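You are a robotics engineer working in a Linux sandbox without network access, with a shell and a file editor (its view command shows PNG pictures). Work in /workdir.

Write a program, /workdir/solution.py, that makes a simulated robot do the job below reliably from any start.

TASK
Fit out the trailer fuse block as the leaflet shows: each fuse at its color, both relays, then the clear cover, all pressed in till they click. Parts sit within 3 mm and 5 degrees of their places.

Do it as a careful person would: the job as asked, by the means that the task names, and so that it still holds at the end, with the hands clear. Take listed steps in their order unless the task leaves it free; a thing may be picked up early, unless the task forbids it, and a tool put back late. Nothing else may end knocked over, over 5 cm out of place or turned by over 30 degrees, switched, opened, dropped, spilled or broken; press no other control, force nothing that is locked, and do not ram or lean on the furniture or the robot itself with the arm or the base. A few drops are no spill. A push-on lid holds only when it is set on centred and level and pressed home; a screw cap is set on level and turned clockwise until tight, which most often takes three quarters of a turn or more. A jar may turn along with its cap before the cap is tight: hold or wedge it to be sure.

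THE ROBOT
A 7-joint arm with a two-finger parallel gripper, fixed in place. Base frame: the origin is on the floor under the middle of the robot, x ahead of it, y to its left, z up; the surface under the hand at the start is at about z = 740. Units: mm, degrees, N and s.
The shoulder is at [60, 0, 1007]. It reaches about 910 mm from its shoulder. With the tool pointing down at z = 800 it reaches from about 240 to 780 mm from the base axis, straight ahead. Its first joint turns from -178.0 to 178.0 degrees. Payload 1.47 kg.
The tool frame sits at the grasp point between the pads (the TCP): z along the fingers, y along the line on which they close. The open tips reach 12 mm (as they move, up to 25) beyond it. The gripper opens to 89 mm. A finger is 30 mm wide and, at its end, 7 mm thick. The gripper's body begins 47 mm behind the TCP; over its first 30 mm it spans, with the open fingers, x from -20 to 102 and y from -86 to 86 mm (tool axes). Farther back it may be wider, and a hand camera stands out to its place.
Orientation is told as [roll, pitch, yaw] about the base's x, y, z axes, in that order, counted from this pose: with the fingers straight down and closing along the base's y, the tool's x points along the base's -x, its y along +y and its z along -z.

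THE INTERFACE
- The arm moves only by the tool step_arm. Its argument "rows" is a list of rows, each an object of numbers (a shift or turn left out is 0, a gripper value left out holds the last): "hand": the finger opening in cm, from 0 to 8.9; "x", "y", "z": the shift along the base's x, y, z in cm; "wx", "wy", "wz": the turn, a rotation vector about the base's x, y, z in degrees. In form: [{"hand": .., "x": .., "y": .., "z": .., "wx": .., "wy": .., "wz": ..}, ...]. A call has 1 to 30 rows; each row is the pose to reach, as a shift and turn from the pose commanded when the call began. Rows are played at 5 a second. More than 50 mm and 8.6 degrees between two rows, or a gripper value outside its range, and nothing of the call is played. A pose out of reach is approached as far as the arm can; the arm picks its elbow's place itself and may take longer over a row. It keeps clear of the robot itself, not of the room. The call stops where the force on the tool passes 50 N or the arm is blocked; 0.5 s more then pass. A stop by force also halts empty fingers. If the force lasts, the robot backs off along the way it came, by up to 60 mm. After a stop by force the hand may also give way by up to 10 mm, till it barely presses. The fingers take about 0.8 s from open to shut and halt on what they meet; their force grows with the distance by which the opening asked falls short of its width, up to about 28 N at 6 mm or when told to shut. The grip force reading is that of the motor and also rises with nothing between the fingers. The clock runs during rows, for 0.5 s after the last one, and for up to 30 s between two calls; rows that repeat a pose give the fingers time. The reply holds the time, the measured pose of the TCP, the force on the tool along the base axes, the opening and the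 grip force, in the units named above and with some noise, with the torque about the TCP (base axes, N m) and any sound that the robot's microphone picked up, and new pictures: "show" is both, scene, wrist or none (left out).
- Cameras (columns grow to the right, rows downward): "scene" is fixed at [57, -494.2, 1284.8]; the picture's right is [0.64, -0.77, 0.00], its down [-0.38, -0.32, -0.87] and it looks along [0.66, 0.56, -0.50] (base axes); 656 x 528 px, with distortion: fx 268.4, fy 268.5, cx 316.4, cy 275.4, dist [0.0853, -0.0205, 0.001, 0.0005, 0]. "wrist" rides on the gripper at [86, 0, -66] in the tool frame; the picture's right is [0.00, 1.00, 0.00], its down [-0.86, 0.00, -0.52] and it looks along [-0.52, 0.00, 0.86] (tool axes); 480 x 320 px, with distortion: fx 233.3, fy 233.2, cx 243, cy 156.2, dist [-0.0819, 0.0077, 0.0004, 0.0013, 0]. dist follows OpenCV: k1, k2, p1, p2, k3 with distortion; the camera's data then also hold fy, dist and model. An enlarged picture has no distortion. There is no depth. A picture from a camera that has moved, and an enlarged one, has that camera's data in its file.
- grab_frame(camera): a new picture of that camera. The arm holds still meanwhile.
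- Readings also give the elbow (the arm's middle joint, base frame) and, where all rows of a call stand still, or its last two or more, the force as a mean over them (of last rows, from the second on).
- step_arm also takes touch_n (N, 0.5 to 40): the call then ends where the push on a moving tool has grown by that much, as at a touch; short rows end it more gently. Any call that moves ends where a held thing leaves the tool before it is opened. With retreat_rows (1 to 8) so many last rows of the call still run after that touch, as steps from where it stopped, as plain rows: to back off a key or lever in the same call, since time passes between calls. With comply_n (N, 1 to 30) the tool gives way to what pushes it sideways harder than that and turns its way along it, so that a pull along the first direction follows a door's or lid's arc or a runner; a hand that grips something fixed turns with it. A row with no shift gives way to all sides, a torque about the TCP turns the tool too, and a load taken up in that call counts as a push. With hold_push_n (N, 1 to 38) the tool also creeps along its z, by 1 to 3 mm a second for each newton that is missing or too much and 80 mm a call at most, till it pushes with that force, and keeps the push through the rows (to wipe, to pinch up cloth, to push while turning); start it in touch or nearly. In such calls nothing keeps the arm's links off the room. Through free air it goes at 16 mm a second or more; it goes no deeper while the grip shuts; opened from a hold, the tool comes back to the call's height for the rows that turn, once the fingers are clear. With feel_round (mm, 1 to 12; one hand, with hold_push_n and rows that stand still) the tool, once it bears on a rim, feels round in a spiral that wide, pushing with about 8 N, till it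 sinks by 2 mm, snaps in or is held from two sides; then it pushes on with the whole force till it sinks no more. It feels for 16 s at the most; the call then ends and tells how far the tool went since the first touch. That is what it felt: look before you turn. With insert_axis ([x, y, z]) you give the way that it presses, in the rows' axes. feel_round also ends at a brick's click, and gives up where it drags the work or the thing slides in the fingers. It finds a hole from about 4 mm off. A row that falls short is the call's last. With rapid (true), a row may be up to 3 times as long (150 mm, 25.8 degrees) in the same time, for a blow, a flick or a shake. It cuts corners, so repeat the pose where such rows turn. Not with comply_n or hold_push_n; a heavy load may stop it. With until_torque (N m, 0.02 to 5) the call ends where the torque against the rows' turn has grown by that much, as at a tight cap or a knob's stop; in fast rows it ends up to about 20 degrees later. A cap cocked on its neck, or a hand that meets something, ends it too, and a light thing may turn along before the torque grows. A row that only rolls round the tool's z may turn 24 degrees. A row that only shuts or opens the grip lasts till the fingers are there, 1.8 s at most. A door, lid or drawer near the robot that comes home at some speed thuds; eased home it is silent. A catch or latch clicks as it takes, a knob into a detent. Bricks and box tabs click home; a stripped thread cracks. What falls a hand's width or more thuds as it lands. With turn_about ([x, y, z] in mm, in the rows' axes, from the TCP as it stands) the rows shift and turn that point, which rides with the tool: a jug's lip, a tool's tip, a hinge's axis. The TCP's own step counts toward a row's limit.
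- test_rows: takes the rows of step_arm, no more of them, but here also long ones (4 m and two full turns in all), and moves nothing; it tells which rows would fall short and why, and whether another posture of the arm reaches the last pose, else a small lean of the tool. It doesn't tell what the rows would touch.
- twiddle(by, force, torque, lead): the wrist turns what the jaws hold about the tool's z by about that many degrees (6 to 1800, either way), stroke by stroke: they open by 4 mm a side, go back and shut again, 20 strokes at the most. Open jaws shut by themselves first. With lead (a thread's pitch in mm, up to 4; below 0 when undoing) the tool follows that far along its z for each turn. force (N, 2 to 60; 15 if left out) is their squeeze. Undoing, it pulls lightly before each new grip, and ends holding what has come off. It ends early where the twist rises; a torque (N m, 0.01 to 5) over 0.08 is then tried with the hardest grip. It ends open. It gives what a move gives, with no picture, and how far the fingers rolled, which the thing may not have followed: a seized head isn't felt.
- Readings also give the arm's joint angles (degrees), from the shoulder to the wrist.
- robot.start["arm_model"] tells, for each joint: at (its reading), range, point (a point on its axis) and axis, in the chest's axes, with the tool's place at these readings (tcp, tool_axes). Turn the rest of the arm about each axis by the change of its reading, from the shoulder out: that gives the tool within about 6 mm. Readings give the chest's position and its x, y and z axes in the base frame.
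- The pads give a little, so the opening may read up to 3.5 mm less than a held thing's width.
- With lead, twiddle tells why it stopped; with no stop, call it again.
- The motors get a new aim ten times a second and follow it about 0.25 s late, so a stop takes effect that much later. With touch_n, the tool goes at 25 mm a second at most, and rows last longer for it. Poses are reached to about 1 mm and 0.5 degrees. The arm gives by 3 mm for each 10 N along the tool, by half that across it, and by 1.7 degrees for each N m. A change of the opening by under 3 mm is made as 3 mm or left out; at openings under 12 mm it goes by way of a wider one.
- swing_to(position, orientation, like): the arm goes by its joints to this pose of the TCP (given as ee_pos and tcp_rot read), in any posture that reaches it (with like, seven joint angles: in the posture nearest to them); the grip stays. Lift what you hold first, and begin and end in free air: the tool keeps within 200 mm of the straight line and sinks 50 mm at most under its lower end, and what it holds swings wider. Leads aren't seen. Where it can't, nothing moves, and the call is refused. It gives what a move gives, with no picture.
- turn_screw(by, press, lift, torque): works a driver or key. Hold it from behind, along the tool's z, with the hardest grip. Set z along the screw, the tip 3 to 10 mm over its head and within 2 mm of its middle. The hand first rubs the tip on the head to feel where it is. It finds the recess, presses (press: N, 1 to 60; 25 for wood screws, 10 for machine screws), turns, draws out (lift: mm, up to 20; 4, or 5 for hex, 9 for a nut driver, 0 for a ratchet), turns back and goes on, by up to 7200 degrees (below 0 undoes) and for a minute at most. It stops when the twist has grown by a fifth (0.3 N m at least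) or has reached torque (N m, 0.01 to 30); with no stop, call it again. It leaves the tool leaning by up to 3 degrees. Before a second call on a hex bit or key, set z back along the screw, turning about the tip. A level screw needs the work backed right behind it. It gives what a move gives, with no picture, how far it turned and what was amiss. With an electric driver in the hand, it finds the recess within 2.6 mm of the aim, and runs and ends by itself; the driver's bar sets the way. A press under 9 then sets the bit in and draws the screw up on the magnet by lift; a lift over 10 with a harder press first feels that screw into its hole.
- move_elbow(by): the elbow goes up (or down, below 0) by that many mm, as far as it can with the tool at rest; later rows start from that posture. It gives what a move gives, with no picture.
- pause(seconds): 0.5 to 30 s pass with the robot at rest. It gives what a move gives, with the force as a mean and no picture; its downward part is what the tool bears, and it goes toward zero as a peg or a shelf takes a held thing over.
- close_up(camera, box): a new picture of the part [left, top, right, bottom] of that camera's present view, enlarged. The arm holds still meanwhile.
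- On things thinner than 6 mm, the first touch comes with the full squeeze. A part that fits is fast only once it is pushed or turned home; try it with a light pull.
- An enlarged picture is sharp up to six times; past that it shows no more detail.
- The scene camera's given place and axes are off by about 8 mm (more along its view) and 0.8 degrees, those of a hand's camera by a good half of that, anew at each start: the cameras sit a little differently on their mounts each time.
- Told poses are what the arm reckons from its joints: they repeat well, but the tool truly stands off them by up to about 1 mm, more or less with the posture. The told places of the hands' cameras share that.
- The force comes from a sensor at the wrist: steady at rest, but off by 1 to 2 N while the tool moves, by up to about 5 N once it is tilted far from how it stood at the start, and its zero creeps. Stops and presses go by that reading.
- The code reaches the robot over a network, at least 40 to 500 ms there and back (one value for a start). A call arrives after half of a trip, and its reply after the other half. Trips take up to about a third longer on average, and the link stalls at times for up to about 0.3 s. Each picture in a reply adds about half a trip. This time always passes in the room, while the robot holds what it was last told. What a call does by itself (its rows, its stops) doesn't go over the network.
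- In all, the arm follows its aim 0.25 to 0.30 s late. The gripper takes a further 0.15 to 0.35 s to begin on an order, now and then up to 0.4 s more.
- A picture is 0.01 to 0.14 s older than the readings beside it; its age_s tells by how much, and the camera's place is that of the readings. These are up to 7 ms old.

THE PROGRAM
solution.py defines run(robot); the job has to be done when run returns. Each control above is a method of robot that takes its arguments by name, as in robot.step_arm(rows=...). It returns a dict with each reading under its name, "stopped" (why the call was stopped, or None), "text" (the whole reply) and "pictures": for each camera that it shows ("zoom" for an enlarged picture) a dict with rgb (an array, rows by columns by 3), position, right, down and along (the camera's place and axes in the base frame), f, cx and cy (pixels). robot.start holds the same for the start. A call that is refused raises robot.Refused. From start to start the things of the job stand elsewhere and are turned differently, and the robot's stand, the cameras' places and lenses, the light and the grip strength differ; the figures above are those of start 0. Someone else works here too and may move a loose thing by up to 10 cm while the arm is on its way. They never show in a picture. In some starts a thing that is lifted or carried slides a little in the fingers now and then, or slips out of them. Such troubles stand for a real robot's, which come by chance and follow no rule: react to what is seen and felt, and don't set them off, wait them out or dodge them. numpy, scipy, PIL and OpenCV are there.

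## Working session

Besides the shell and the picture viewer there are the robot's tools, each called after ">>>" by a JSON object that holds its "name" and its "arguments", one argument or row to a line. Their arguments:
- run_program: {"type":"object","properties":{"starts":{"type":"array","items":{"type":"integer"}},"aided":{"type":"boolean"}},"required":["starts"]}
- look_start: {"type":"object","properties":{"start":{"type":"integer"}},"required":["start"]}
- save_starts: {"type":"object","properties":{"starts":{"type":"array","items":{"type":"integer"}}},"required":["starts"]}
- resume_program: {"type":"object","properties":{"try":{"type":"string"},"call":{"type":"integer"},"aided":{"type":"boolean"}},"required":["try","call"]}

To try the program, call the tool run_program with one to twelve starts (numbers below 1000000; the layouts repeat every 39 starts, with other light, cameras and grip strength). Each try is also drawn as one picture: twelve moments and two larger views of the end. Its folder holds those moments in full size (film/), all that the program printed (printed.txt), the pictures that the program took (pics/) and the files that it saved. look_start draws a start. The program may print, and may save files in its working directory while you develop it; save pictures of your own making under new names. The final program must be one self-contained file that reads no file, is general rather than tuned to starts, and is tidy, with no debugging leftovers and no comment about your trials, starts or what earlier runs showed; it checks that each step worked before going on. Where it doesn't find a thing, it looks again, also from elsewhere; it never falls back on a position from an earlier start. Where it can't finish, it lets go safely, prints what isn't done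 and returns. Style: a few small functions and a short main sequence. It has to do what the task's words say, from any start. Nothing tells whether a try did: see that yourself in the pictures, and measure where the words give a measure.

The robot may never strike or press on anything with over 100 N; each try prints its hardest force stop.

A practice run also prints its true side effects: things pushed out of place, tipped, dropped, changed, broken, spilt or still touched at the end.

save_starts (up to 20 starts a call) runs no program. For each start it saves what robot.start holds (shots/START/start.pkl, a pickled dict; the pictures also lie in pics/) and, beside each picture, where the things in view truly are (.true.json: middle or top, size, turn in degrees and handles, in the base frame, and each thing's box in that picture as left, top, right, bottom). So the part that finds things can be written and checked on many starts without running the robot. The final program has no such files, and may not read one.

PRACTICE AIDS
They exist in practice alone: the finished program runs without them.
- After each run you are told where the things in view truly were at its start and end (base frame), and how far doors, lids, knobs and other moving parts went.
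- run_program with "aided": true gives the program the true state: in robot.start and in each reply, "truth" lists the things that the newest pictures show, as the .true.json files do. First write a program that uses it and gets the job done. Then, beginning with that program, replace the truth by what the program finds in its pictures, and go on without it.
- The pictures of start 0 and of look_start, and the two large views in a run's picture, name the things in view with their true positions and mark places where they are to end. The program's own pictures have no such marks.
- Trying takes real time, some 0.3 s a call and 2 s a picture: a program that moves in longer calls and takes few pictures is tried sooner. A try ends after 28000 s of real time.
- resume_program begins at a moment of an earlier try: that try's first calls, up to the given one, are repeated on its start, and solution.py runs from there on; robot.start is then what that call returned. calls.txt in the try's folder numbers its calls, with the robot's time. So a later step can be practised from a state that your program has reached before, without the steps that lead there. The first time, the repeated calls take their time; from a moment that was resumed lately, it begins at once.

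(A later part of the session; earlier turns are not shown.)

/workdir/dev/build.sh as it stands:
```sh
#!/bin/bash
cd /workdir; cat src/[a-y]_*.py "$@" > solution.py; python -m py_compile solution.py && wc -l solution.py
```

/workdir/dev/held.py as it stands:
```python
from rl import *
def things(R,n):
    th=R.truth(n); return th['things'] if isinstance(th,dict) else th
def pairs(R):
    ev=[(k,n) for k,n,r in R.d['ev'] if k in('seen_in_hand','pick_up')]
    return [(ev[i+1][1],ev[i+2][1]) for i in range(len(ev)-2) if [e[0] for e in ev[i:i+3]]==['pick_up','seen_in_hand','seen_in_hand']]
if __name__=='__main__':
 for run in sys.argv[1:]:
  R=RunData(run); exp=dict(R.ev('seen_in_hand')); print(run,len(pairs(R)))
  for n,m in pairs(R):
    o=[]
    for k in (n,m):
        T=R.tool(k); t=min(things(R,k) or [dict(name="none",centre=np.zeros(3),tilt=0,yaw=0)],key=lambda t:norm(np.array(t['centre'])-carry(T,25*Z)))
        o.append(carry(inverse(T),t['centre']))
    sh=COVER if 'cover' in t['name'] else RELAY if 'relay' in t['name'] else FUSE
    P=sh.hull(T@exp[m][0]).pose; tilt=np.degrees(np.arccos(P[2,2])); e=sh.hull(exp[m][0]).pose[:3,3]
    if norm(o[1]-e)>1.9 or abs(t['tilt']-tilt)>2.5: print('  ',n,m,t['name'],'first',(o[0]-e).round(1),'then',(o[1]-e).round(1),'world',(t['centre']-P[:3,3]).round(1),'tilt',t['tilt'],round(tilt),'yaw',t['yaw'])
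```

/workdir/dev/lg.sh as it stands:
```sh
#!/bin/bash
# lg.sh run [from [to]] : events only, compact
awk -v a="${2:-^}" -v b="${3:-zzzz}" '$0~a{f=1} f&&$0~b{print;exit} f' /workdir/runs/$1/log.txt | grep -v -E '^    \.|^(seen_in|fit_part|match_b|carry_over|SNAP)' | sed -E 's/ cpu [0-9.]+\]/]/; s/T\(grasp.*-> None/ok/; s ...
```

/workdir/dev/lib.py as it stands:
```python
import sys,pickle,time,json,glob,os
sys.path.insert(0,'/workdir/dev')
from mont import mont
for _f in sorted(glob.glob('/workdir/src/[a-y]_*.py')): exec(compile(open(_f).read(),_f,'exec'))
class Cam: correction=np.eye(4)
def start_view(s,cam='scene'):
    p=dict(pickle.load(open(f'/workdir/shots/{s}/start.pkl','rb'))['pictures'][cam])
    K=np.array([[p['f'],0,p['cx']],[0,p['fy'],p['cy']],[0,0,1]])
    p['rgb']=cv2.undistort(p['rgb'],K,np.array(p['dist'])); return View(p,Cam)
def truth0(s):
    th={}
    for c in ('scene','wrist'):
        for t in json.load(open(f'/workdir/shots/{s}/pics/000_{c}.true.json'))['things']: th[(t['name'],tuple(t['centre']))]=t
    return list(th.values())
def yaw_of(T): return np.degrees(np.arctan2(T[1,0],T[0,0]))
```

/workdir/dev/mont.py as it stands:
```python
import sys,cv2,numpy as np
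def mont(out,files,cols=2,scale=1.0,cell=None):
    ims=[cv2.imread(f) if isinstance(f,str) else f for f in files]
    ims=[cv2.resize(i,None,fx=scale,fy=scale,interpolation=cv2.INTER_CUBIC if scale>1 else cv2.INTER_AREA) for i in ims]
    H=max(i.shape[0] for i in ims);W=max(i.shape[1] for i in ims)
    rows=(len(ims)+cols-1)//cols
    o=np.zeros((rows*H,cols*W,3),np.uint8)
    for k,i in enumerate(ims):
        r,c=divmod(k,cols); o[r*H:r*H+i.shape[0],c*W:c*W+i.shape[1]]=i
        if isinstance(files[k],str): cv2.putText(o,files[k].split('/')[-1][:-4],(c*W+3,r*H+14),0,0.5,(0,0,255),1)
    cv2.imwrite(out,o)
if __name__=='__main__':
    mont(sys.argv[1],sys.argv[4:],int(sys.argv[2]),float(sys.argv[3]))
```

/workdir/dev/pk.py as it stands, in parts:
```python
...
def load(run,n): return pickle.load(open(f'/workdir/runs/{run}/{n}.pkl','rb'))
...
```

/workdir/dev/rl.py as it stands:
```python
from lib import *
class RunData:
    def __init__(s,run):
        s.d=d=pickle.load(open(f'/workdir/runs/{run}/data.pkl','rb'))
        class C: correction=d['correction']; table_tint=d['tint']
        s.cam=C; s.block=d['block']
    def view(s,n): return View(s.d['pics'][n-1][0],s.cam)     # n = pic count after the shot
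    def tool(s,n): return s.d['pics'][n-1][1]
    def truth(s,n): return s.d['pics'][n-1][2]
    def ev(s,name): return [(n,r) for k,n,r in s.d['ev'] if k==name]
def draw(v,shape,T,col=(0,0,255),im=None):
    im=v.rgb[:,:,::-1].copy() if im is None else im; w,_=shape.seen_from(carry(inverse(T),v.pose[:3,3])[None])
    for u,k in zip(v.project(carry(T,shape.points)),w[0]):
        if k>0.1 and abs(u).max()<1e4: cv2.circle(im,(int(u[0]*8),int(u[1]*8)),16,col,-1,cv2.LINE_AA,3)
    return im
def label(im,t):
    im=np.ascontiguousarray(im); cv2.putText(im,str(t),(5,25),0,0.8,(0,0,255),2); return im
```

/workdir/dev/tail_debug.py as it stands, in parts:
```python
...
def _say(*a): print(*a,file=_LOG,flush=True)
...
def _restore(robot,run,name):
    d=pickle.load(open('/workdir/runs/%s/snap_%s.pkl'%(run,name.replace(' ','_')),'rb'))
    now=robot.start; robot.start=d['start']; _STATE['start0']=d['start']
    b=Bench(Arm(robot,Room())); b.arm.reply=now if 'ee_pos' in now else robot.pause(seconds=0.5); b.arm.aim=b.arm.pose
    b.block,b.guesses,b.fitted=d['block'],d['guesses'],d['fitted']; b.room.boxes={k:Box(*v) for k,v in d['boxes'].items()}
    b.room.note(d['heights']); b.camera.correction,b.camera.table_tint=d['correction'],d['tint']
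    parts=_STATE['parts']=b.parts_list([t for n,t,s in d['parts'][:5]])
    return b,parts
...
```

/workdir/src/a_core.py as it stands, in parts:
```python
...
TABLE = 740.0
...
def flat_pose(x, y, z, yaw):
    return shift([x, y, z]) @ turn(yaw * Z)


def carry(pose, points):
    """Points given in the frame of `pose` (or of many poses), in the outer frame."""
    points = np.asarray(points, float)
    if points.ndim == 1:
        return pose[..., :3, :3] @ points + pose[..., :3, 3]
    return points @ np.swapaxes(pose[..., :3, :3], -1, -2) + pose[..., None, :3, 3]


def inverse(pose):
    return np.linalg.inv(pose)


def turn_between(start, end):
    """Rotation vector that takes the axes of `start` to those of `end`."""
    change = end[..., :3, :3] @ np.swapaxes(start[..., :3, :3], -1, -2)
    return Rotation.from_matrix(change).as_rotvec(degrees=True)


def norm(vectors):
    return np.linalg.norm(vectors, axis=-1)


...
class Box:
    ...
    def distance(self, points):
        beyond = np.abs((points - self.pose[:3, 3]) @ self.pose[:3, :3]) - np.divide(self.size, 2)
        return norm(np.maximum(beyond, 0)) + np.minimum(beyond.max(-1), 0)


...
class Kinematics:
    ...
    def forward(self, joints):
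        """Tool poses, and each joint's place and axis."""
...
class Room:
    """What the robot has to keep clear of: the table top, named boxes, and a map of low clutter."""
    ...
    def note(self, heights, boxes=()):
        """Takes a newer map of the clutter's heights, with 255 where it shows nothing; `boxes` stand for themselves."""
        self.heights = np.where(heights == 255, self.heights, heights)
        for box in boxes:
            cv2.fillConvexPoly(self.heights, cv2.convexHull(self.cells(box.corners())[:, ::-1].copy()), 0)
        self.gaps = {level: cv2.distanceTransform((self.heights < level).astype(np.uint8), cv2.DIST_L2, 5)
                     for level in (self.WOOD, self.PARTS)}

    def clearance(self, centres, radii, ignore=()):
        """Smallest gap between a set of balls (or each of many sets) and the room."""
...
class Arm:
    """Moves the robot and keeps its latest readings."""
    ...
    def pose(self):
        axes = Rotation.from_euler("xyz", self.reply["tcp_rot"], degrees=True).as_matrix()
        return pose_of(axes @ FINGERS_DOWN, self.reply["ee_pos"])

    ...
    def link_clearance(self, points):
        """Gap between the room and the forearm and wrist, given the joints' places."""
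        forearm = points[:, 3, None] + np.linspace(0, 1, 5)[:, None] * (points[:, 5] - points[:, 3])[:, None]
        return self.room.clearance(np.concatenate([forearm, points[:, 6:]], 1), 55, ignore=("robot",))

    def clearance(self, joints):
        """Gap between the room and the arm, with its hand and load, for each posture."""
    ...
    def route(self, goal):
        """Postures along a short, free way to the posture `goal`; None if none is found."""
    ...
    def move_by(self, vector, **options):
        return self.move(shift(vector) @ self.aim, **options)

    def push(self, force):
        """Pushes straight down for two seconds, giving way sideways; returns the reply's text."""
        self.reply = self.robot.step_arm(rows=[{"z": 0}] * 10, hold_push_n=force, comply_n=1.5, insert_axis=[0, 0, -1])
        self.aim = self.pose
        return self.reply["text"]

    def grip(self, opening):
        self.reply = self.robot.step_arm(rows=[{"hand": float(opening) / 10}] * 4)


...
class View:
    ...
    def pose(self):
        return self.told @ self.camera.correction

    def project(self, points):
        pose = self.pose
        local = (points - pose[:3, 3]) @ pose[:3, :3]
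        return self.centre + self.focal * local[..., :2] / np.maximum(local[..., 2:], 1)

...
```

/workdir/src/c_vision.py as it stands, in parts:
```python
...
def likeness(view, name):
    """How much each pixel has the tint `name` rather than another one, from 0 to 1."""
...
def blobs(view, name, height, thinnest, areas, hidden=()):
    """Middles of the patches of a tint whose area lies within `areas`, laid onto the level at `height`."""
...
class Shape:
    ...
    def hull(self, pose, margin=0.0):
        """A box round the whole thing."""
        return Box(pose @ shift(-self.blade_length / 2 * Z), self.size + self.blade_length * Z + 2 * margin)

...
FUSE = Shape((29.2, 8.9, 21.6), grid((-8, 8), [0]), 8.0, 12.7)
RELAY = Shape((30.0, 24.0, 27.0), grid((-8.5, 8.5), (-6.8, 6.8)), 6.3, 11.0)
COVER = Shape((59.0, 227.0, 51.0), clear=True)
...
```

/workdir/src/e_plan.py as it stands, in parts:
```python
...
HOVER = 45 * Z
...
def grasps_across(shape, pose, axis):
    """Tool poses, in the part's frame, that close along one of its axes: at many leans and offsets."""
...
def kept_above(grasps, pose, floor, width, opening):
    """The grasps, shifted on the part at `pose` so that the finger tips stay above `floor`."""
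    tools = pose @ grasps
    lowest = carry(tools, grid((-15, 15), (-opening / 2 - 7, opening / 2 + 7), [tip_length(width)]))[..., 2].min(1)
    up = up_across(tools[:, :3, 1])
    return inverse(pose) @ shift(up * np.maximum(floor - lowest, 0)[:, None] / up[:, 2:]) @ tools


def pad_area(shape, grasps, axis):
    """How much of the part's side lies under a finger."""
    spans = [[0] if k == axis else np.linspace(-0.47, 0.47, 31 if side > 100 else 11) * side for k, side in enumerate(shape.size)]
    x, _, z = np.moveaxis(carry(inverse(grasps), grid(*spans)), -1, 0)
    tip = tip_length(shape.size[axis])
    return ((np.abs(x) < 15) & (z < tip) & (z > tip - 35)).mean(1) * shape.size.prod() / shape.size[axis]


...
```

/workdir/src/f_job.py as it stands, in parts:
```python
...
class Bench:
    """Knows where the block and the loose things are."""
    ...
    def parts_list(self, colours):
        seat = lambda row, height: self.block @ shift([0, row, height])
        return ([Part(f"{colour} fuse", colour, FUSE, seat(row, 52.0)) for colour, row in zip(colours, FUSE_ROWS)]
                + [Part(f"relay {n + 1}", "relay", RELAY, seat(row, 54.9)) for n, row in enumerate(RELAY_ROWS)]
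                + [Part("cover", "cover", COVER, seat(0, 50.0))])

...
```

```bash
cd /workdir && cat > dev/exp1.py <<'EOF'

def _tr(robot,b,name):
    r=robot._r.grab_frame(camera='wrist'); th=r.get('truth'); th=th['things'] if isinstance(th,dict) else th
    for t in th or []:
        if name in t['name']: _say('   truth',t['name'],t['centre'],t['tilt'],t['yaw'])
def _experiment(robot):
    b,parts=_restore(robot,'016_start5','blue fuse'); arm=b.arm
    _tr(robot,b,'blue')
    for f in (6,10,14,18,22):
        arm.push(f); _tr(robot,b,'blue')
    arm.push(1.5); _tr(robot,b,'blue')
    arm.grip(41); _tr(robot,b,'blue')
    arm.move_by(HOVER,step=15); _tr(robot,b,'blue')
EOF
dev/build.sh dev/tail_debug.py dev/exp1.py
```

```text
1324 solution.py
```

>>> {"name": "resume_program", "arguments": {
  "try": "016_start5",
  "call": 228,
  "aided": true
}}

```text
start 5: the program ran to its end; ended at 352 s after 17 calls; force stops 1, the hardest at 50 N; side effects: none; picture: runs/017_start5/film.png
truly, at the start (base frame, mm): red fuse middle [421.0, 288.0, 744.0], turned 155.0 degrees; yellow fuse middle [770.0, 306.0, 744.0], turned -97.0 degrees; green fuse middle [520.0, 197.0, 744.0], turned 77.0 degrees; orange fuse middle [537.0, 118.0, 744.0], turned -11.0 degrees; blue fuse middle [646.0, 152.0, 744.0], turned 180.0 degrees; relay middle [647.0, -221.0, 752.0], turned -176.0 degrees; relay middle [541.0, -375.0, 752.0], turned -10.0 degrees; fuse block cover middle [787.0, -348.0, 765.0], turned 67.0 degrees; purple fuse middle [590.0, 268.0, 765.0], turned -90.0 degrees; fuse holder middle [590.0, 250.0, 750.0], turned -90.0 degrees
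truly, at the end (base frame, mm): red fuse middle [421.0, 288.0, 744.0], turned 155.0 degrees; green fuse middle [580.0, 52.0, 786.0], turned -90.0 degrees; orange fuse middle [537.0, 118.0, 744.0], turned -11.0 degrees; blue fuse middle [581.0, 28.0, 790.0], turned -90.0 degrees; relay middle [647.0, -221.0, 752.0], turned -176.0 degrees; relay middle [541.0, -375.0, 752.0], turned -10.0 degrees; fuse block cover middle [787.0, -348.0, 765.0], turned 67.0 degrees; leaflet middle [786.0, 18.0, 873.0], turned -90.0 degrees; fuse holder middle [590.0, 250.0, 750.0], turned -90.0 degrees; purple fuse middle [590.0, 268.0, 765.0], turned -90.0 degrees; relay holder middle [555.0, -280.0, 750.0], turned -90.0 degrees
```

```bash
cd /workdir && cut -c1-260 runs/017_start5/log.txt; cat runs/017_start5/printed.txt | head -20
```

```text
   truth blue fuse [581.0, 28.0, 795.0] 2 -90.0
    . 1 step_ {'hold_push_n': 6, 'comply_n': 1.5, 'insert_axis': [0, 0, -1]} 333.2 [581.1, 8.2, 822.1] [-0.1, -24.5, 90.2] F [-0.1, 0.1, 4.7] w 29.2 [-2, 24, -6, 112, 34, 53, 59] 
   truth blue fuse [581.0, 27.0, 795.0] 2 -90.0
    . 2 step_ {'hold_push_n': 10, 'comply_n': 1.5, 'insert_axis': [0, 0, -1]} 336.1 [580.4, 7.7, 818.6] [0.1, -25.0, 90.1] F [-0.1, -0.7, 6.9] w 29.2 [-2, 24, -6, 112, 35, 53, 58] 
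   truth blue fuse [581.0, 27.0, 792.0] 3 -90.0
    . 3 step_ {'hold_push_n': 14, 'comply_n': 1.5, 'insert_axis': [0, 0, -1]} 338.9 [580.5, 7.1, 817.3] [-0.1, -26.1, 90.2] F [-1.6, -0.5, 14.1] w 29.2 [-3, 25, -6, 112, 36, 54, 57] 
   truth blue fuse [581.0, 27.0, 791.0] 4 -90.0
    . 4 step_ {'hold_push_n': 18, 'comply_n': 1.5, 'insert_axis': [0, 0, -1]} 341.7 [580.3, 6.9, 816.6] [-0.3, -26.3, 90.3] F [-2.6, -0.1, 19.1] w 29.2 [-3, 25, -6, 112, 36, 54, 57] 
   truth blue fuse [581.0, 27.0, 790.0] 4 -90.0
    . 5 step_ {'hold_push_n': 22, 'comply_n': 1.5, 'insert_axis': [0, 0, -1]} 344.5 [580.1, 7.0, 816.4] [-0.7, -26.4, 90.3] F [0.4, 0.2, 20.6] w 28.9 [-3, 24, -6, 112, 37, 53, 56] 
   truth blue fuse [581.0, 27.0, 790.0] 4 -90.0
    . 6 step_ {'hold_push_n': 1.5, 'comply_n': 1.5, 'insert_axis': [0, 0, -1]} 347.3 [579.8, 9.5, 817.8] [-1.2, -23.0, 90.8] F [0.2, 1.9, 3.3] w 28.9 [-1, 23, -6, 114, 34, 50, 59] 
   truth blue fuse [581.0, 28.0, 790.0] 2 -90.0
    . 7 step_  349.8 [579.8, 9.4, 817.7] [-1.2, -23.1, 90.7] F [-0.3, -0.4, -0.2] w 40.8 [-1, 23, -6, 114, 34, 50, 59] 
   truth blue fuse [581.0, 28.0, 790.0] 1 -90.0
    . 8 step_  351.4 [578.5, 8.5, 861.3] [-0.8, -23.0, 90.5] F [-0.4, -0.5, -0.4] w 40.8 [0, 19, -8, 113, 31, 56, 63] 
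   truth blue fuse [581.0, 28.0, 790.0] 1 -90.0
```

```bash
cd /workdir
for r in 015_start0 016_start1 016_start3 016_start4 016_start5 016_start6 016_start10; do echo $r; dev/lg.sh $r | grep -E "^(touch_down (0 4|7 3)|insert|press_home)" | sed -E 's/ \[p.*//; s/touch_down 0 4 ->/i/; s/touch_down 7 3 ->/p/; s/press_home (.*) -> None/[\1]\n/; s/insert .* ok//' | tr '\n' ' '; echo; done
```

```text
015_start0
 p 5.00 [green fuse]  insert !! the blue fuse does not go in insert !! the blue fuse does not go in p 5.60 [blue fuse]   p 2.80 [yellow fuse]   p 2.80 [red fuse]  insert !! the orange fuse does not go in  p 5.30 [orange fuse]   p 5.10 [relay 1]   p 5.00 [relay 2]   p -3.40 [cover]  
016_start1
i 5.53  p 1.30 [green fuse]  i 1.37  p 1.20 [blue fuse]  i 4.25  p 1.10 [yellow fuse]  i 5.55  p 1.50 [red fuse]  i 3.22  p 1.80 [orange fuse]  i 3.18  p 2.80 [relay 1]  i 5.39  p 1.40 [relay 2]  i -0.10  p -3.40 [cover]  
016_start3
i 3.11  p 1.60 [green fuse]  i 6.89  p 0.60 [yellow fuse]  i 2.80  p 1.00 [red fuse]  i 4.19  p 1.50 [orange fuse]  i 1.72  p 3.80 [relay 1]  i 3.53  p 1.50 [relay 2]  i 4.80  p -3.30 [cover]  
016_start4
i 4.46  p 0.80 [green fuse]  i 4.98  p 0.50 [blue fuse]  i 5.74  p 0.10 [yellow fuse]  i 8.06 i 4.16  p 0.80 [red fuse]  i 3.26  p 0.40 [orange fuse]  i 1.97  p 2.00 [relay 1]  i 0.11  p 1.40 [relay 2]  i 0.21  p -4.20 [cover]  
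016_start5
i 2.03  p 1.60 [green fuse]  i 4.45  p -6.80 press_home !! the blue fuse did not click i 5.56 i 8.86 i 8.66 i 13.56 i 8.66 insert !! the blue fuse does not go in i 5.00  p 0.90 [blue fuse]  i 7.20 i 6.70 i 13.40 i 8.20 i 13.00 insert !! the yellow fuse does not go in i 4.96  p 1.60 [yellow fuse]  i 4.89  p 1.10 [red fuse]  i 3.79  p 1.20 [orange fuse]  i 4.39  p 1.20 [relay 1]  i 5.08  p 1.20 [relay 2]  i 0.20  p -3.80 [cover]  
016_start6
i 5.11  p 1.30 [green fuse]  i 5.86  p -0.20 [blue fuse]  i 4.96  p 1.40 [yellow fuse]  i 3.91  p 1.10 [red fuse]  i 7.77 i 3.77  p 1.70 [orange fuse]  i 5.02  p 1.20 [relay 1]  i 4.39  p 4.10 [relay 2]  i -0.20  p -3.60 [cover]  
016_start10
i 6.25 i 13.35 i 9.75 i 18.35 i 13.45 insert !! the green fuse does not go in i 3.96  p 1.10 [green fuse]  i 3.79  p 1.70 [blue fuse]  i 3.38  p -7.00 press_home !! the yellow fuse did not click i 5.69  p -7.10 press_home !! the yellow fuse did not click i 4.26  p 1.70 [yellow fuse]  i 3.88  p 5.10 [red fuse]  i 5.24 i 8.84 i 8.74 i 13.34 i 8.44 insert !! the orange fuse does not go in i 4.87  p 1.60 [orange fuse]  i 4.41  p 1.20 [relay 1]  i 3.46  p 1.70 [relay 2]  i -0.20  p -3.20 [cover]  
```

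```bash
cd /workdir && cat > dev/t_acc.py <<'EOF'
from rl import *
from held import things
# error of inspect / check_place against truth (xy), relative to block error
for run in sys.argv[1:]:
    R=RunData(run); out=[]
    for name in ('fit_part','fit_cover','check_place'):
        errs=[]
        for n,r in R.ev(name):
            P=r[0] if isinstance(r,tuple) else r
            th=things(R,n)
            if not th: continue
            t=min(th,key=lambda t:norm(np.array(t['centre'])-P[:3,3]))
            sh=COVER if 'cover' in t['name'] else RELAY if 'relay' in t['name'] else FUSE
            e=sh.hull(P).pose[:3,3]-t['centre']
            errs.append(e)
        errs=np.array(errs)
        if len(errs): print(run,name,len(errs),'mean',errs.mean(0).round(1),'sd',errs.std(0).round(1),'max',np.abs(errs).max(0).round(1))
    print('   corr',R.cam.correction[:3,3].round(1),turn_between(np.eye(4),R.cam.correction).round(2))
EOF
cd dev && python t_acc.py 015_start0 016_start1 016_start3 016_start4 016_start5 016_start6 016_start10
```

```text
015_start0 fit_part 13 mean [0.8 0.6 0.4] sd [0.3 0.3 0.4] max [1.3 1.4 1.5]
015_start0 fit_cover 1 mean [2.  1.1 0.5] sd [0. 0. 0.] max [2.  1.1 0.5]
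015_start0 check_place 12 mean [1.1 0.9 0.4] sd [0.7 0.4 0.4] max [2.  1.6 1.5]
   corr [-2.  -0.3  6.7] [-0.03 -0.03 -0.03]
016_start1 fit_part 15 mean [-0.2 -1.   0.4] sd [0.3 0.4 0.2] max [0.7 1.5 0.6]
016_start1 fit_cover 1 mean [-0.2 -0.6  0.5] sd [0. 0. 0.] max [0.2 0.6 0.5]
016_start1 check_place 15 mean [-0.2 -0.8  0.4] sd [0.3 0.7 0.2] max [0.6 2.2 0.5]
   corr [ 0.3 -0.4 13.9] [0.22 0.09 0.3 ]
016_start3 fit_part 9 mean [-1.  -0.1  0.3] sd [0.3 0.4 0.2] max [1.5 0.8 0.6]
016_start3 fit_cover 1 mean [-0.7  0.1  0.5] sd [0. 0. 0.] max [0.7 0.1 0.5]
016_start3 check_place 9 mean [-0.7 -0.1  0.4] sd [0.7 0.7 0.2] max [1.8 1.2 0.6]
   corr [4.2 1.6 4. ] [-0.48  0.01 -0.43]
016_start4 fit_part 11 mean [-0.6  0.5  0.1] sd [0.4 0.6 1. ] max [1.2 1.4 3.1]
016_start4 fit_cover 1 mean [-1.1  0.3 -2.6] sd [0. 0. 0.] max [1.1 0.3 2.6]
016_start4 check_place 12 mean [-0.9  0.3 -0.1] sd [1.1 1.2 1.2] max [4.  2.3 3.1]
   corr [ 4.1 -5.2  0.6] [ 0.28 -0.12  0.45]
016_start5 fit_part 17 mean [-1.   0.2  0.6] sd [1.1 1.1 0.6] max [2.5 2.5 2.7]
016_start5 fit_cover 2 mean [ 0.4  2.9 -1.4] sd [0.4 0.2 1.9] max [0.9 3.  3.3]
016_start5 check_place 16 mean [0.5 1.3 0.6] sd [0.7 0.7 0.6] max [1.7 3.  2.7]
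   corr [ 0.7  0.1 -9.8] [-1.14 -0.61  0.51]
016_start6 fit_part 11 mean [-0.1 -1.4  0.3] sd [0.6 0.4 0.2] max [1.1 2.1 0.5]
016_start6 fit_cover 2 mean [-0.5 -1.7  0.5] sd [0.1 0.1 0. ] max [0.6 1.8 0.5]
016_start6 check_place 10 mean [-0.5 -1.6  0.3] sd [0.9 0.7 0.2] max [2.6 2.5 0.5]
   corr [-1.7  4.2  1.5] [ 0.2  -0.18 -0.31]
016_start10 fit_part 14 mean [ 0.5 -0.4  0.3] sd [0.4 0.5 0.4] max [1.2 1.2 0.8]
016_start10 fit_cover 1 mean [-0.1 -0.1  0.5] sd [0. 0. 0.] max [0.1 0.1 0.5]
016_start10 check_place 15 mean [ 0.7 -0.3  0.3] sd [0.4 0.6 0.4] max [1.4 1.1 0.8]
   corr [-2.3 -3.7  1.4] [ 0.33  0.21 -0.02]
```

```bash
cd /workdir && cat dev/lib.py; cat tools_list.py | head -30; python - <<'EOF'
import json,glob
print(json.dumps(json.load(open(sorted(glob.glob('shots/6/pics/*scene*.true.json'))[0])))[:900])
EOF
```

```text
import sys,pickle,time,json,glob,os
sys.path.insert(0,'/workdir/dev')
from mont import mont
for _f in sorted(glob.glob('/workdir/src/[a-y]_*.py')): exec(compile(open(_f).read(),_f,'exec'))
class Cam: correction=np.eye(4)
def start_view(s,cam='scene'):
    p=dict(pickle.load(open(f'/workdir/shots/{s}/start.pkl','rb'))['pictures'][cam])
    K=np.array([[p['f'],0,p['cx']],[0,p['fy'],p['cy']],[0,0,1]])
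    p['rgb']=cv2.undistort(p['rgb'],K,np.array(p['dist'])); return View(p,Cam)
def truth0(s):
    th={}
    for c in ('scene','wrist'):
        for t in json.load(open(f'/workdir/shots/{s}/pics/000_{c}.true.json'))['things']: th[(t['name'],tuple(t['centre']))]=t
    return list(th.values())
def yaw_of(T): return np.degrees(np.arctan2(T[1,0],T[0,0]))
import json,pickle,glob
for s in range(39):
    d=pickle.load(open(f'shots/{s}/start.pkl','rb'))
    th={}
    for c in ('scene','wrist'):
        for t in json.load(open(f'shots/{s}/pics/000_{c}.true.json'))['things']:
            th[(t['name'],tuple(t['centre']))]=t
    p=d['pictures']
    print('==',s,d['ee_pos'],d['tcp_rot'],'scene',p['scene']['position'],p['scene']['f'],p['scene']['rgb'].shape,'wrist',p['wrist']['f'],p['wrist']['rgb'].shape, (p['wrist']['position']-d['ee_pos']).round(1),p['wrist']['along'],d['chest position'])
    for k,t in sorted(th.items()):
        print('   ',t['name'],t['centre'],t['size'],t['yaw'],t['tilt'],t['foot_top_z'],{a:b for a,b in t.items() if a not in('name','centre','size','yaw','tilt','foot_top_z','box')} or '')
{"time_s": 0.0, "things": [{"name": "red fuse", "centre": [270.0, 449.0, 744.0], "size": [9.0, 29.0, 34.0], "yaw": 75.0, "tilt": 90, "foot_top_z": [740.0, 749.0], "box": [276, 361, 293, 381]}, {"name": "yellow fuse", "centre": [184.0, 593.0, 744.0], "size": [9.0, 29.0, 34.0], "yaw": -6.0, "tilt": 90, "foot_top_z": [740.0, 749.0], "box": [348, 393, 368, 413]}, {"name": "green fuse", "centre": [301.0, 392.0, 744.0], "size": [9.0, 29.0, 34.0], "yaw": -40.0, "tilt": 90, "foot_top_z": [740.0, 749.0], "box": [250, 351, 267, 366]}, {"name": "orange fuse", "centre": [362.0, 330.0, 744.0], "size": [9.0, 29.0, 34.0], "yaw": -115.0, "tilt": 90, "foot_top_z": [740.0, 749.0], "box": [213, 344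, 229, 362]}, {"name": "blue fuse", "centre": [372.0, 518.0, 744.0], "size": [9.0, 29.0, 34.0], "yaw": -20.0, "tilt": 90, "foot_top_z": [740.0, 749.0], "box": [254, 422, 273, 442]}, {"name": "relay", "centre": [5
```

```bash
cd /workdir/dev && cat > t_cov.py <<'EOF'
from lib import *
class Rb: pass
for s in range(39):
    th=truth0(s); c=[t for t in th if 'cover' in t['name']]; h=[t for t in th if 'relay holder' in t['name']]
    if not c: print(s,'no cover'); continue
    c=c[0]; rb=Rb(); rb.start=pickle.load(open(f'/workdir/shots/{s}/start.pkl','rb')); arm=Arm(rb,Room())
    P=flat_pose(*c['centre'][:2],765.5,c['yaw']+90)
    g=kept_above(grasps_across(COVER,P,0),P,TABLE+1,59,71); g=g[pad_area(COVER,g,0)>42]
    lean=np.degrees(np.arccos(-(P@g)[:,2,2])); off=np.abs(carry(g,15*Z)[:,1])
    d=norm(carry(P@g,-247*Z)-arm.chain.shoulder)
    gap=Box(flat_pose(*h[0]['centre'],h[0]['yaw']),h[0]['size']).distance(carry(P,COVER.points)*[1,1,0]+750*Z).min() if h else -1
    if d[(off<15)&(lean<25)].min()>690: print(s,c['centre'][:2],c['yaw'],c['size'][:2],'r %.0f'%norm((P[:3,3]-arm.chain.shoulder)[:2]),'best %.0f mid %.0f midsteep %.0f'%(d.min(),d[off<15].min(),d[(off<15)&(lean<25)].min()),'holder',h[0]['centre'][:2] if h else None,'gap %.0f'%gap)
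EOF
python t_cov.py
```

```text
0 [650.0, -481.0] 73.0 [227.0, 59.0] r 761 best 707 mid 713 midsteep 730 holder None gap -1
1 [664.0, -518.0] -90.0 [227.0, 59.0] r 796 best 649 mid 677 midsteep 736 holder [555.0, -480.0] gap 44
4 [617.0, -580.0] -102.0 [227.0, 59.0] r 804 best 689 mid 709 midsteep 754 holder None gap -1
5 [787.0, -348.0] 67.0 [227.0, 59.0] r 806 best 805 mid 805 midsteep 805 holder None gap -1
6 [865.0, 200.0] -52.0 [227.0, 59.0] r 829 best 762 mid 772 midsteep 795 holder None gap -1
7 [691.0, -544.0] 3.0 [227.0, 59.0] r 833 best 656 mid 692 midsteep 765 holder None gap -1
9 [739.0, -394.0] -129.0 [227.0, 59.0] r 785 best 776 mid 776 midsteep 776 holder None gap -1
11 [689.0, -518.0] -95.0 [227.0, 59.0] r 815 best 698 mid 718 midsteep 764 holder [400.0, -379.0] gap 215
14 [801.0, -427.0] 179.0 [227.0, 59.0] r 855 best 613 mid 668 midsteep 771 holder [505.0, -380.0] gap 147
15 [773.0, -412.0] -93.0 [227.0, 59.0] r 824 best 743 mid 755 midsteep 784 holder None gap -1
17 [762.0, -200.0] 83.0 [227.0, 59.0] r 730 best 721 mid 721 midsteep 721 holder None gap -1
18 [655.0, -515.0] -83.0 [227.0, 59.0] r 787 best 605 mid 642 midsteep 717 holder None gap -1
19 [801.0, 285.0] -32.0 [227.0, 59.0] r 794 best 666 mid 689 midsteep 739 holder None gap -1
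20 [650.0, -483.0] 89.0 [227.0, 59.0] r 762 best 630 mid 654 midsteep 706 holder None gap -1
21 [695.0, -387.0] -118.0 [227.0, 59.0] r 743 best 742 mid 742 midsteep 742 holder None gap -1
22 [685.0, -497.0] -93.0 [227.0, 59.0] r 799 best 677 mid 699 midsteep 746 holder [555.0, -430.0] gap 66
23 [729.0, -354.0] -102.0 [227.0, 59.0] r 757 best 728 mid 729 midsteep 736 holder [555.0, -280.0] gap 111
24 [675.0, -475.0] 88.0 [227.0, 59.0] r 777 best 657 mid 678 midsteep 725 holder [555.0, -430.0] gap 56
25 [577.0, -561.0] 1.0 [227.0, 59.0] r 763 best 614 mid 642 midsteep 702 holder [505.0, -380.0] gap 97
27 [622.0, -552.0] 106.0 [227.0, 59.0] r 788 best 551 mid 604 midsteep 704 holder [505.0, -480.0] gap 22
28 [670.0, -586.0] -74.0 [227.0, 59.0] r 846 best 609 mid 662 midsteep 763 holder None gap -1
29 [681.0, -465.0] -90.0 [227.0, 59.0] r 776 best 650 mid 672 midsteep 722 holder None gap -1
30 [630.0, -522.0] 72.0 [227.0, 59.0] r 773 best 707 mid 716 midsteep 738 holder None gap -1
32 [727.0, -482.0] 76.0 [227.0, 59.0] r 823 best 766 mid 773 midsteep 792 holder [605.0, -430.0] gap 54
33 [825.0, -62.0] -107.0 [227.0, 59.0] r 768 best 750 mid 750 midsteep 753 holder None gap -1
36 [570.0, -557.0] -160.0 [227.0, 59.0] r 755 best 700 mid 706 midsteep 723 holder None gap -1
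37 [736.0, -473.0] -79.0 [227.0, 59.0] r 825 best 650 mid 685 midsteep 758 holder None gap -1
38 [666.0, -530.0] 34.0 [227.0, 59.0] r 805 best 778 mid 779 midsteep 786 holder None gap -1
```

```bash
cd /workdir/dev && cat > t_odd.py <<'EOF'
from lib import *
for s in range(39):
    th=truth0(s); o=[]
    hs=[t for t in th if 'holder' in t['name']]
    for t in th:
        if ('fuse' in t['name'] or 'relay' in t['name']) and not any(k in t['name'] for k in('holder','cover','purple')):
            if t['tilt']<85 or t['tilt']>95 or t['foot_top_z'][0]>741:
                h=min(hs,key=lambda h:norm(np.subtract(h['centre'],t['centre']))) if hs else None
                loc=carry(inverse(flat_pose(*h['centre'],h['yaw'])),t['centre']).round() if h else None
                o.append(f"{t['name']} tilt {t['tilt']} z {t['foot_top_z']} yaw {t['yaw']-(h['yaw'] if h else 0):.0f} in {h and h['name'][:5]} {loc}")
    if o: print(s,'; '.join(o))
EOF
python t_odd.py; cd ..; dev/lg.sh 016_start3 'install green' 'install blue' | head -30
```

```text
1 blue fuse tilt 105 z [740.0, 758.0] yaw 233 in relay [-394.   36.   -1.]
3 blue fuse tilt 0 z [748.0, 782.0] yaw 180 in fuse  [16. 41. 15.]
4 relay tilt 0 z [749.0, 787.0] yaw 0 in fuse  [556. -35.  18.]
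7 green fuse tilt 0 z [747.0, 782.0] yaw 0 in fuse  [17.  0. 15.]
8 orange fuse tilt 111 z [740.0, 761.0] yaw 188 in relay [-383.   37.    0.]
10 relay tilt 105 z [740.0, 773.0] yaw -5 in relay [-91.  72.   7.]
11 orange fuse tilt 0 z [747.0, 782.0] yaw 0 in fuse  [53.  0. 15.]
16 orange fuse tilt 0 z [747.0, 782.0] yaw -21 in relay [-431.  146.   15.]
17 green fuse tilt 0 z [747.0, 782.0] yaw 0 in fuse  [17.  0. 15.]
18 red fuse tilt 0 z [748.0, 782.0] yaw 180 in fuse  [-85. -31.  15.]
23 yellow fuse tilt 0 z [748.0, 782.0] yaw 1 in relay [-601.   43.   15.]
26 relay tilt 0 z [749.0, 787.0] yaw -8 in fuse  [ 409. -144.   18.]
29 green fuse tilt 0 z [747.0, 782.0] yaw 0 in fuse  [17. -0. 15.]
30 orange fuse tilt 112 z [740.0, 761.0] yaw 179 in fuse  [149.  47.   0.]; relay tilt 104 z [740.0, 772.0] yaw -1 in fuse  [441. -39.   6.]
31 orange fuse tilt 0 z [747.0, 782.0] yaw 0 in fuse  [52. -0. 15.]; relay tilt 0 z [749.0, 787.0] yaw 19 in fuse  [ 496. -175.   18.]
36 red fuse tilt 0 z [747.0, 782.0] yaw 0 in fuse  [-88.   1.  15.]; blue fuse tilt 0 z [747.0, 782.0] yaw 0 in fuse  [87.  0. 15.]
install green fuse -> True [p20 c99]
inspect blue fuse [642.9,123,755] -> None [p21 c102]
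inspect blue fuse [643,124.3,755] -> None [p28 c127]
inspect blue fuse [643.4,124.1,755] -> None [p40 c181]
inspect blue fuse [642.1,110.7,755] -> None [p47 c217]
install blue fuse -> False [p47 c217]
```

```bash
cd /workdir/dev && cat > t_b3.py <<'EOF'
from rl import *
R=RunData('016_start3'); ims=[]
for n in (21,28,1+2,4,5):
    v=R.view(n); u=v.project(np.array([643,123,770.])).astype(int); h=int(70*v.focal/(v.pose[2,3]-750))
    x0,y0=max(u[0]-h,0),max(u[1]-h,0)
    c=v.rgb[y0:u[1]+h,x0:u[0]+h,::-1]; l=(likeness(v,'blue')*255).astype(np.uint8)[y0:u[1]+h,x0:u[0]+h]
    if c.size: ims+= [cv2.resize(c,(300,300)),cv2.resize(cv2.cvtColor(l,cv2.COLOR_GRAY2BGR),(300,300))]
    print(n,v.rgb.shape,v.focal,v.pose[:3,3].round(),blobs(v,'blue',TABLE+15,5,(120,1600)))
cv2.imwrite('/workdir/pics/m.png',np.vstack([np.hstack(ims[0::2]),np.hstack(ims[1::2])]))
EOF
python t_b3.py
```

```text
21 (320, 480, 3) 360.6 [ 640.  120. 1082.] [array([537.65401784, -77.65540429, 755.        ])]
28 (320, 480, 3) 360.6 [ 639.  120. 1081.] [array([537.4514951, -77.4349338, 755.       ])]
3 (320, 480, 3) 360.6 [ 523.  183. 1166.] []
4 (320, 480, 3) 360.6 [ 659.  183. 1166.] []
5 (320, 480, 3) 360.6 [ 659. -140. 1166.] [array([642.89493665, 123.02563218, 755.        ])]
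```

View /workdir/pics/m.png

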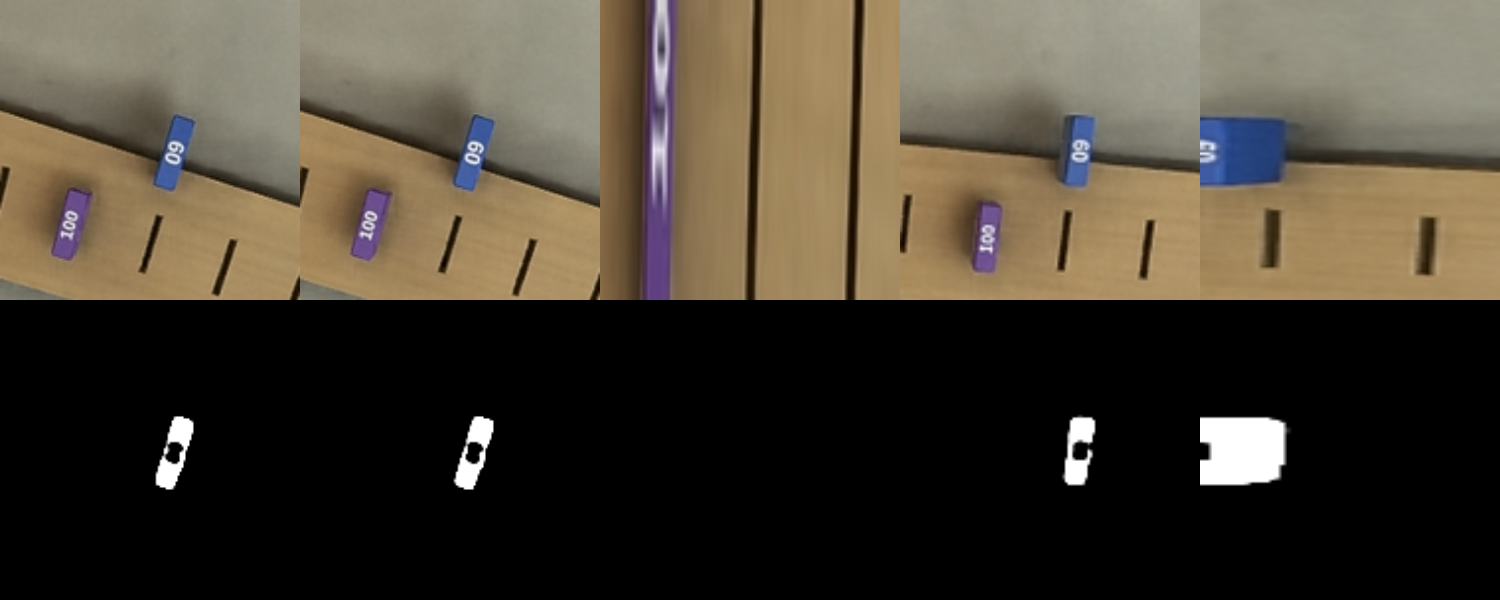

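```bash
cd /workdir && for r in 016_start1 016_start3 016_start4 016_start5 016_start6 016_start10; do echo $r; grep -v "did not click\|does not go in" runs/$r/printed.txt | cut -c1-300; done; grep -n -B6 -A8 "no free way" runs/016_start1/log.txt | cut -c1-220; grep -n -B3 -A5 "swing refused" runs/016_start10/log.txt | cut -c1-220
```

```text
016_start1
green fuse: lifting the green fuse was stopped: stopped in row 7: the held thing left the tool; the commanded pose is now the measured one
blue fuse: the held thing left the tool; the commanded pose is now the measured one
blue fuse: no free way found
blue fuse: no free way found
The fuse block is fitted out.
016_start3
blue fuse: no place to look from
yellow fuse: the held thing left the tool; the commanded pose is now the measured one
orange fuse: the orange fuse is no longer where it was
relay 1: the held thing left the tool; the commanded pose is now the measured one
relay 2: no place to look from
relay 2: the held thing left the tool; the commanded pose is now the measured one
Not done: blue fuse
016_start4
green fuse: the held thing left the tool; the commanded pose is now the measured one
The fuse block is fitted out.
016_start5
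blue fuse: the fingers stand 0 mm apart instead of 29
The fuse block is fitted out.
016_start6
The fuse block is fitted out.
016_start10
green fuse: swing refused: it found no way there; nothing moved
The fuse block is fitted out.
266-touch_down P([482.5, -18.2, 764.7] r[119, -57, 77]) 4.18 3 -> -1.15 [pic 48 call 240 cpu 0.0]
267-    . 241 step_  343.3 [482.5, -18.2, 764.8] [0.7, 66.0, 129.8] F [-2.6, -1.1, 1.6] w 41.5 [107, 86, -54, 148, 58, 6, 63] 
268-    . 242 step_  345.3 [482.5, -18.2, 764.8] [0.7, 66.0, 129.8] F [-2.5, -1.0, 1.7] w 28.8 [107, 86, -54, 148, 58, 6, 63] 
269-pick_up -> P([-10.2, 0.0, 27.1] r[-114, -114, 24]) [pic 48 call 242 cpu 0.7]
270-seen_in_hand -> (P([-10.2, 0.0, 27.1] r[-114, -114, 24]), 1) [pic 49 call 243 cpu 0.0]
271-    . 244 step_ {'touch_n': 30} 348.2 [482.2, -18.4, 809.5] [0.7, 66.0, 129.8] F [-2.5, -1.0, 1.5] w 28.8 [110, 83, -61, 151, 56, 8, 59] 
272:carry_over !! no free way found
273-    . 245 step_  351.0 [482.1, -18.7, 869.7] [0.7, 66.0, 129.8] F [-2.7, -0.9, 1.6] w 28.8 [114, 80, -72, 155, 51, 12, 54] 
274:put_down !! no free way found
275-    . 246 step_ {'touch_n': 4} 356.9 [482.8, -18.7, 764.6] [0.7, 66.3, 129.8] F [-2.2, -0.8, 2.4] w 28.8 [107, 87, -54, 148, 57, 6, 64] ['stopped in row 23: the force on the tool changed by as much as was asked; the 
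276-    . 247 step_  358.7 [482.8, -18.7, 764.6] [0.7, 66.3, 129.8] F [-2.3, -0.9, 1.7] w 38.9 [107, 87, -54, 148, 57, 6, 64] 
277-    . 248 step_  361.2 [482.2, -18.3, 869.5] [0.7, 66.2, 129.8] F [-2.5, -1.0, 1.6] w 38.9 [114, 80, -72, 155, 51, 12, 55] 
278-    . 249 swing  363.2 [533.7, 198.5, 861.5] [-11.9, 22.2, 112.1] F [-1.0, -0.8, 1.1] w 38.9 [105, 56, -82, 123, 47, 45, 65] 
279-    . 250 swing  364.9 [529.8, 253.4, 1056.3] [-9.0, -12.4, 118.1] F [-0.8, 0.6, -0.3] w 38.9 [96, 25, -89, 99, 41, 79, 64] 
280-    . 251 swing  366.1 [491.0, 178.1, 1099.9] [-10.1, -27.2, 132.9] F [-0.2, 1.3, -0.5] w 38.9 [91, 5, -87, 98, 32, 91, 52] 
281-    . 252 swing  367.4 [413.0, 132.6, 1050.6] [-20.9, -29.4, 166.5] F [0.2, 1.8, -1.2] w 38.9 [77, -18, -66, 114, 16, 89, 31] 
282-    . 253 swing  368.6 [376.6, 120.8, 1018.1] [-19.7, -16.2, 179.2] F [0.3, 1.2, -0.8] w 38.9 [64, -30, -48, 128, 2, 80, 24] 
68-    . 74 swing  111.3 [476.3, -65.0, 899.4] [-21.2, 58.3, -166.2] F [-0.3, 0.1, 0.4] w 28.8 [-67, 24, 22, 140, -99, -53, 35] 
69-    . 75 swing  112.7 [486.7, -169.3, 999.0] [1.7, 61.1, -164.4] F [-0.2, 0.0, 0.1] w 28.8 [-72, 5, 18, 138, -92, -53, 43] 
70-    . 76 swing  114.1 [535.2, -199.7, 1029.2] [44.9, 41.6, -132.8] F [-0.5, 0.0, 0.0] w 28.8 [-66, -6, 22, 138, -79, -31, 20] 
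71:carry_over !! swing refused: it found no way there; nothing moved
72-    . 78 step_  115.4 [535.4, -199.6, 1029.2] [44.9, 41.6, -132.8] F [-0.7, 0.0, 0.0] w 28.8 [-66, -6, 22, 138, -79, -31, 20] 
73-    . 79 swing  117.0 [617.2, -187.1, 994.9] [45.2, 34.9, -129.5] F [-0.7, -0.4, -0.2] w 28.8 [-58, 7, 27, 131, -58, -18, -4] 
74-    . 80 swing  118.5 [667.2, -161.0, 949.5] [34.5, 22.4, -130.0] F [-0.6, -0.1, -0.1] w 28.8 [-54, 17, 38, 121, -33, 6, -34] 
75-    . 81 swing  120.0 [659.6, -114.0, 918.4] [13.6, 11.3, -121.9] F [-0.3, -0.2, 0.3] w 28.8 [-51, 25, 44, 106, -17, 39, -58] 
76-    . 82 swing  121.5 [595.8, -79.4, 907.1] [-9.2, 15.0, -105.4] F [-0.4, -0.6, 0.1] w 28.8 [-51, 31, 46, 96, -6, 70, -82] 
```

```bash
cd /workdir && sed -n 255,262p runs/016_start1/log.txt | cut -c1-250; cd dev && cat >> rl.py <<'EOF'
def restore(run,name):
    d=pickle.load(open('/workdir/runs/%s/snap_%s.pkl'%(run,name.replace(' ','_')),'rb'))
    class Rb: start=d['start']
    b=Bench(Arm(Rb,Room())); b.block,b.guesses,b.fitted=d['block'],d['guesses'],d['fitted']; b.room.boxes={k:Box(*v) for k,v in d['boxes'].items()}
    b.room.note(d['heights']); b.camera.correction,b.camera.table_tint=d['correction'],d['tint']
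    b.arm.reply=dict(b.arm.reply)
    return b,b.parts_list([t for n,t,s in d['parts'][:5]])
EOF
cat > t_route.py <<'EOF'
from rl import *
b,parts=restore('016_start1','blue fuse'); arm=b.arm
arm.reply['joint angles']=[110,83,-61,151,56,8,59]; arm.reply['grip_width']=28.8
print(arm.chain.low,arm.chain.high)
import re
l=[x for x in open('/workdir/runs/016_start1/log.txt').read().split('\n')[:266] if x.startswith('plan_transfer')][-1]
goal=np.array(eval(re.findall(r'q(\[[^\]]*\])',l)[1]),float); print(goal)
way=arm.joints+np.linspace(0,1,13)[:,None]*(goal-arm.joints)
tool,pts,_=arm.chain.forward(way)
print(arm.clearance(way).round(), arm.link_clearance(pts).round(), tool[:,:3,3].round(), pts[:,3].round(),sep='\n')
t=time.time(); print([arm.route(goal) is not None for _ in range(5)],time.time()-t)
EOF
python t_route.py
```

```text
    . 230 swing  327.3 [464.6, 169.3, 889.5] [-47.7, -34.8, 124.0] F [-3.8, 1.3, 0.3] w 0.0 [66, -13, -56, 151, 94, 32, -4] 
    . 231 swing  328.5 [551.1, 115.6, 912.9] [-44.1, -44.0, 97.9] F [-4.3, 0.2, 0.8] w 0.0 [79, -5, -73, 142, 109, 30, 7] 
    . 232 swing  329.6 [609.8, 55.7, 950.7] [-46.0, -41.2, 83.7] F [-4.8, 0.4, 1.4] w 0.0 [86, 5, -83, 133, 116, 25, 14] 
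    . 233 swing  330.8 [609.5, 66.2, 940.0] [-45.3, -22.1, 83.0] F [-4.1, -0.3, 1.3] w 0.0 [93, 25, -85, 132, 110, 21, 25] 
    . 234 swing  332.2 [549.2, 72.1, 850.4] [-35.9, 17.4, 91.3] F [-2.3, -0.7, 1.5] w 0.0 [100, 51, -76, 139, 86, 14, 42] 
    . 235 swing  333.6 [482.1, -19.1, 809.3] [0.8, 66.0, 129.4] F [-2.6, -1.0, 1.4] w 0.0 [110, 83, -61, 151, 56, 9, 59] 
    . 236 step_  335.9 [482.5, -18.5, 810.1] [0.7, 66.0, 129.3] F [-2.6, -1.0, 1.4] w 41.2 [110, 83, -62, 151, 56, 9, 59] 
check_place blue fuse P([495.4, -34.7, 744.5] r[37, -105, -105]) -> P([495.5, -34.1, 744.5] r[37, -105, -105]) [pic 48 call 237 cpu 0.2]
[-175. -116. -175.   -3. -175.  -95. -175.] [175. 118. 175. 181. 175. 178. 175.]
[-33.  31.   5.  93.  20.  69.  53.]
[  13.  -36. -104. -157. -192. -209. -208. -190. -156. -108.  -49.   -8.
   40.]
[ 13.   9. -24. -60. -84. -93. -89. -70. -37. -28.   8.  73. 156.]
[[ 483.  -14.  808.]
 [ 458.  -49.  733.]
 [ 426.  -64.  669.]
 [ 398.  -60.  619.]
 [ 380.  -42.  586.]
 [ 380.  -17.  570.]
 [ 398.    5.  571.]
 [ 431.   17.  589.]
 [ 474.   10.  622.]
 [ 517.  -16.  669.]
 [ 554.  -63.  725.]
 [ 575. -125.  790.]
 [ 578. -197.  861.]]
[[ 3.000e+00  2.920e+02  1.018e+03]
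 [ 6.200e+01  2.970e+02  1.036e+03]
 [ 1.200e+02  2.880e+02  1.054e+03]
 [ 1.740e+02  2.680e+02  1.072e+03]
 [ 2.210e+02  2.360e+02  1.091e+03]
 [ 2.590e+02  1.960e+02  1.109e+03]
 [ 2.870e+02  1.500e+02  1.128e+03]
 [ 3.040e+02  1.000e+02  1.146e+03]
 [ 3.080e+02  4.900e+01  1.164e+03]
 [ 3.010e+02  1.000e+00  1.182e+03]
 [ 2.830e+02 -4.100e+01  1.199e+03]
 [ 2.580e+02 -7.700e+01  1.216e+03]
 [ 2.270e+02 -1.030e+02  1.231e+03]]
[False, True, False, True, False] 2.0545639991760254
```

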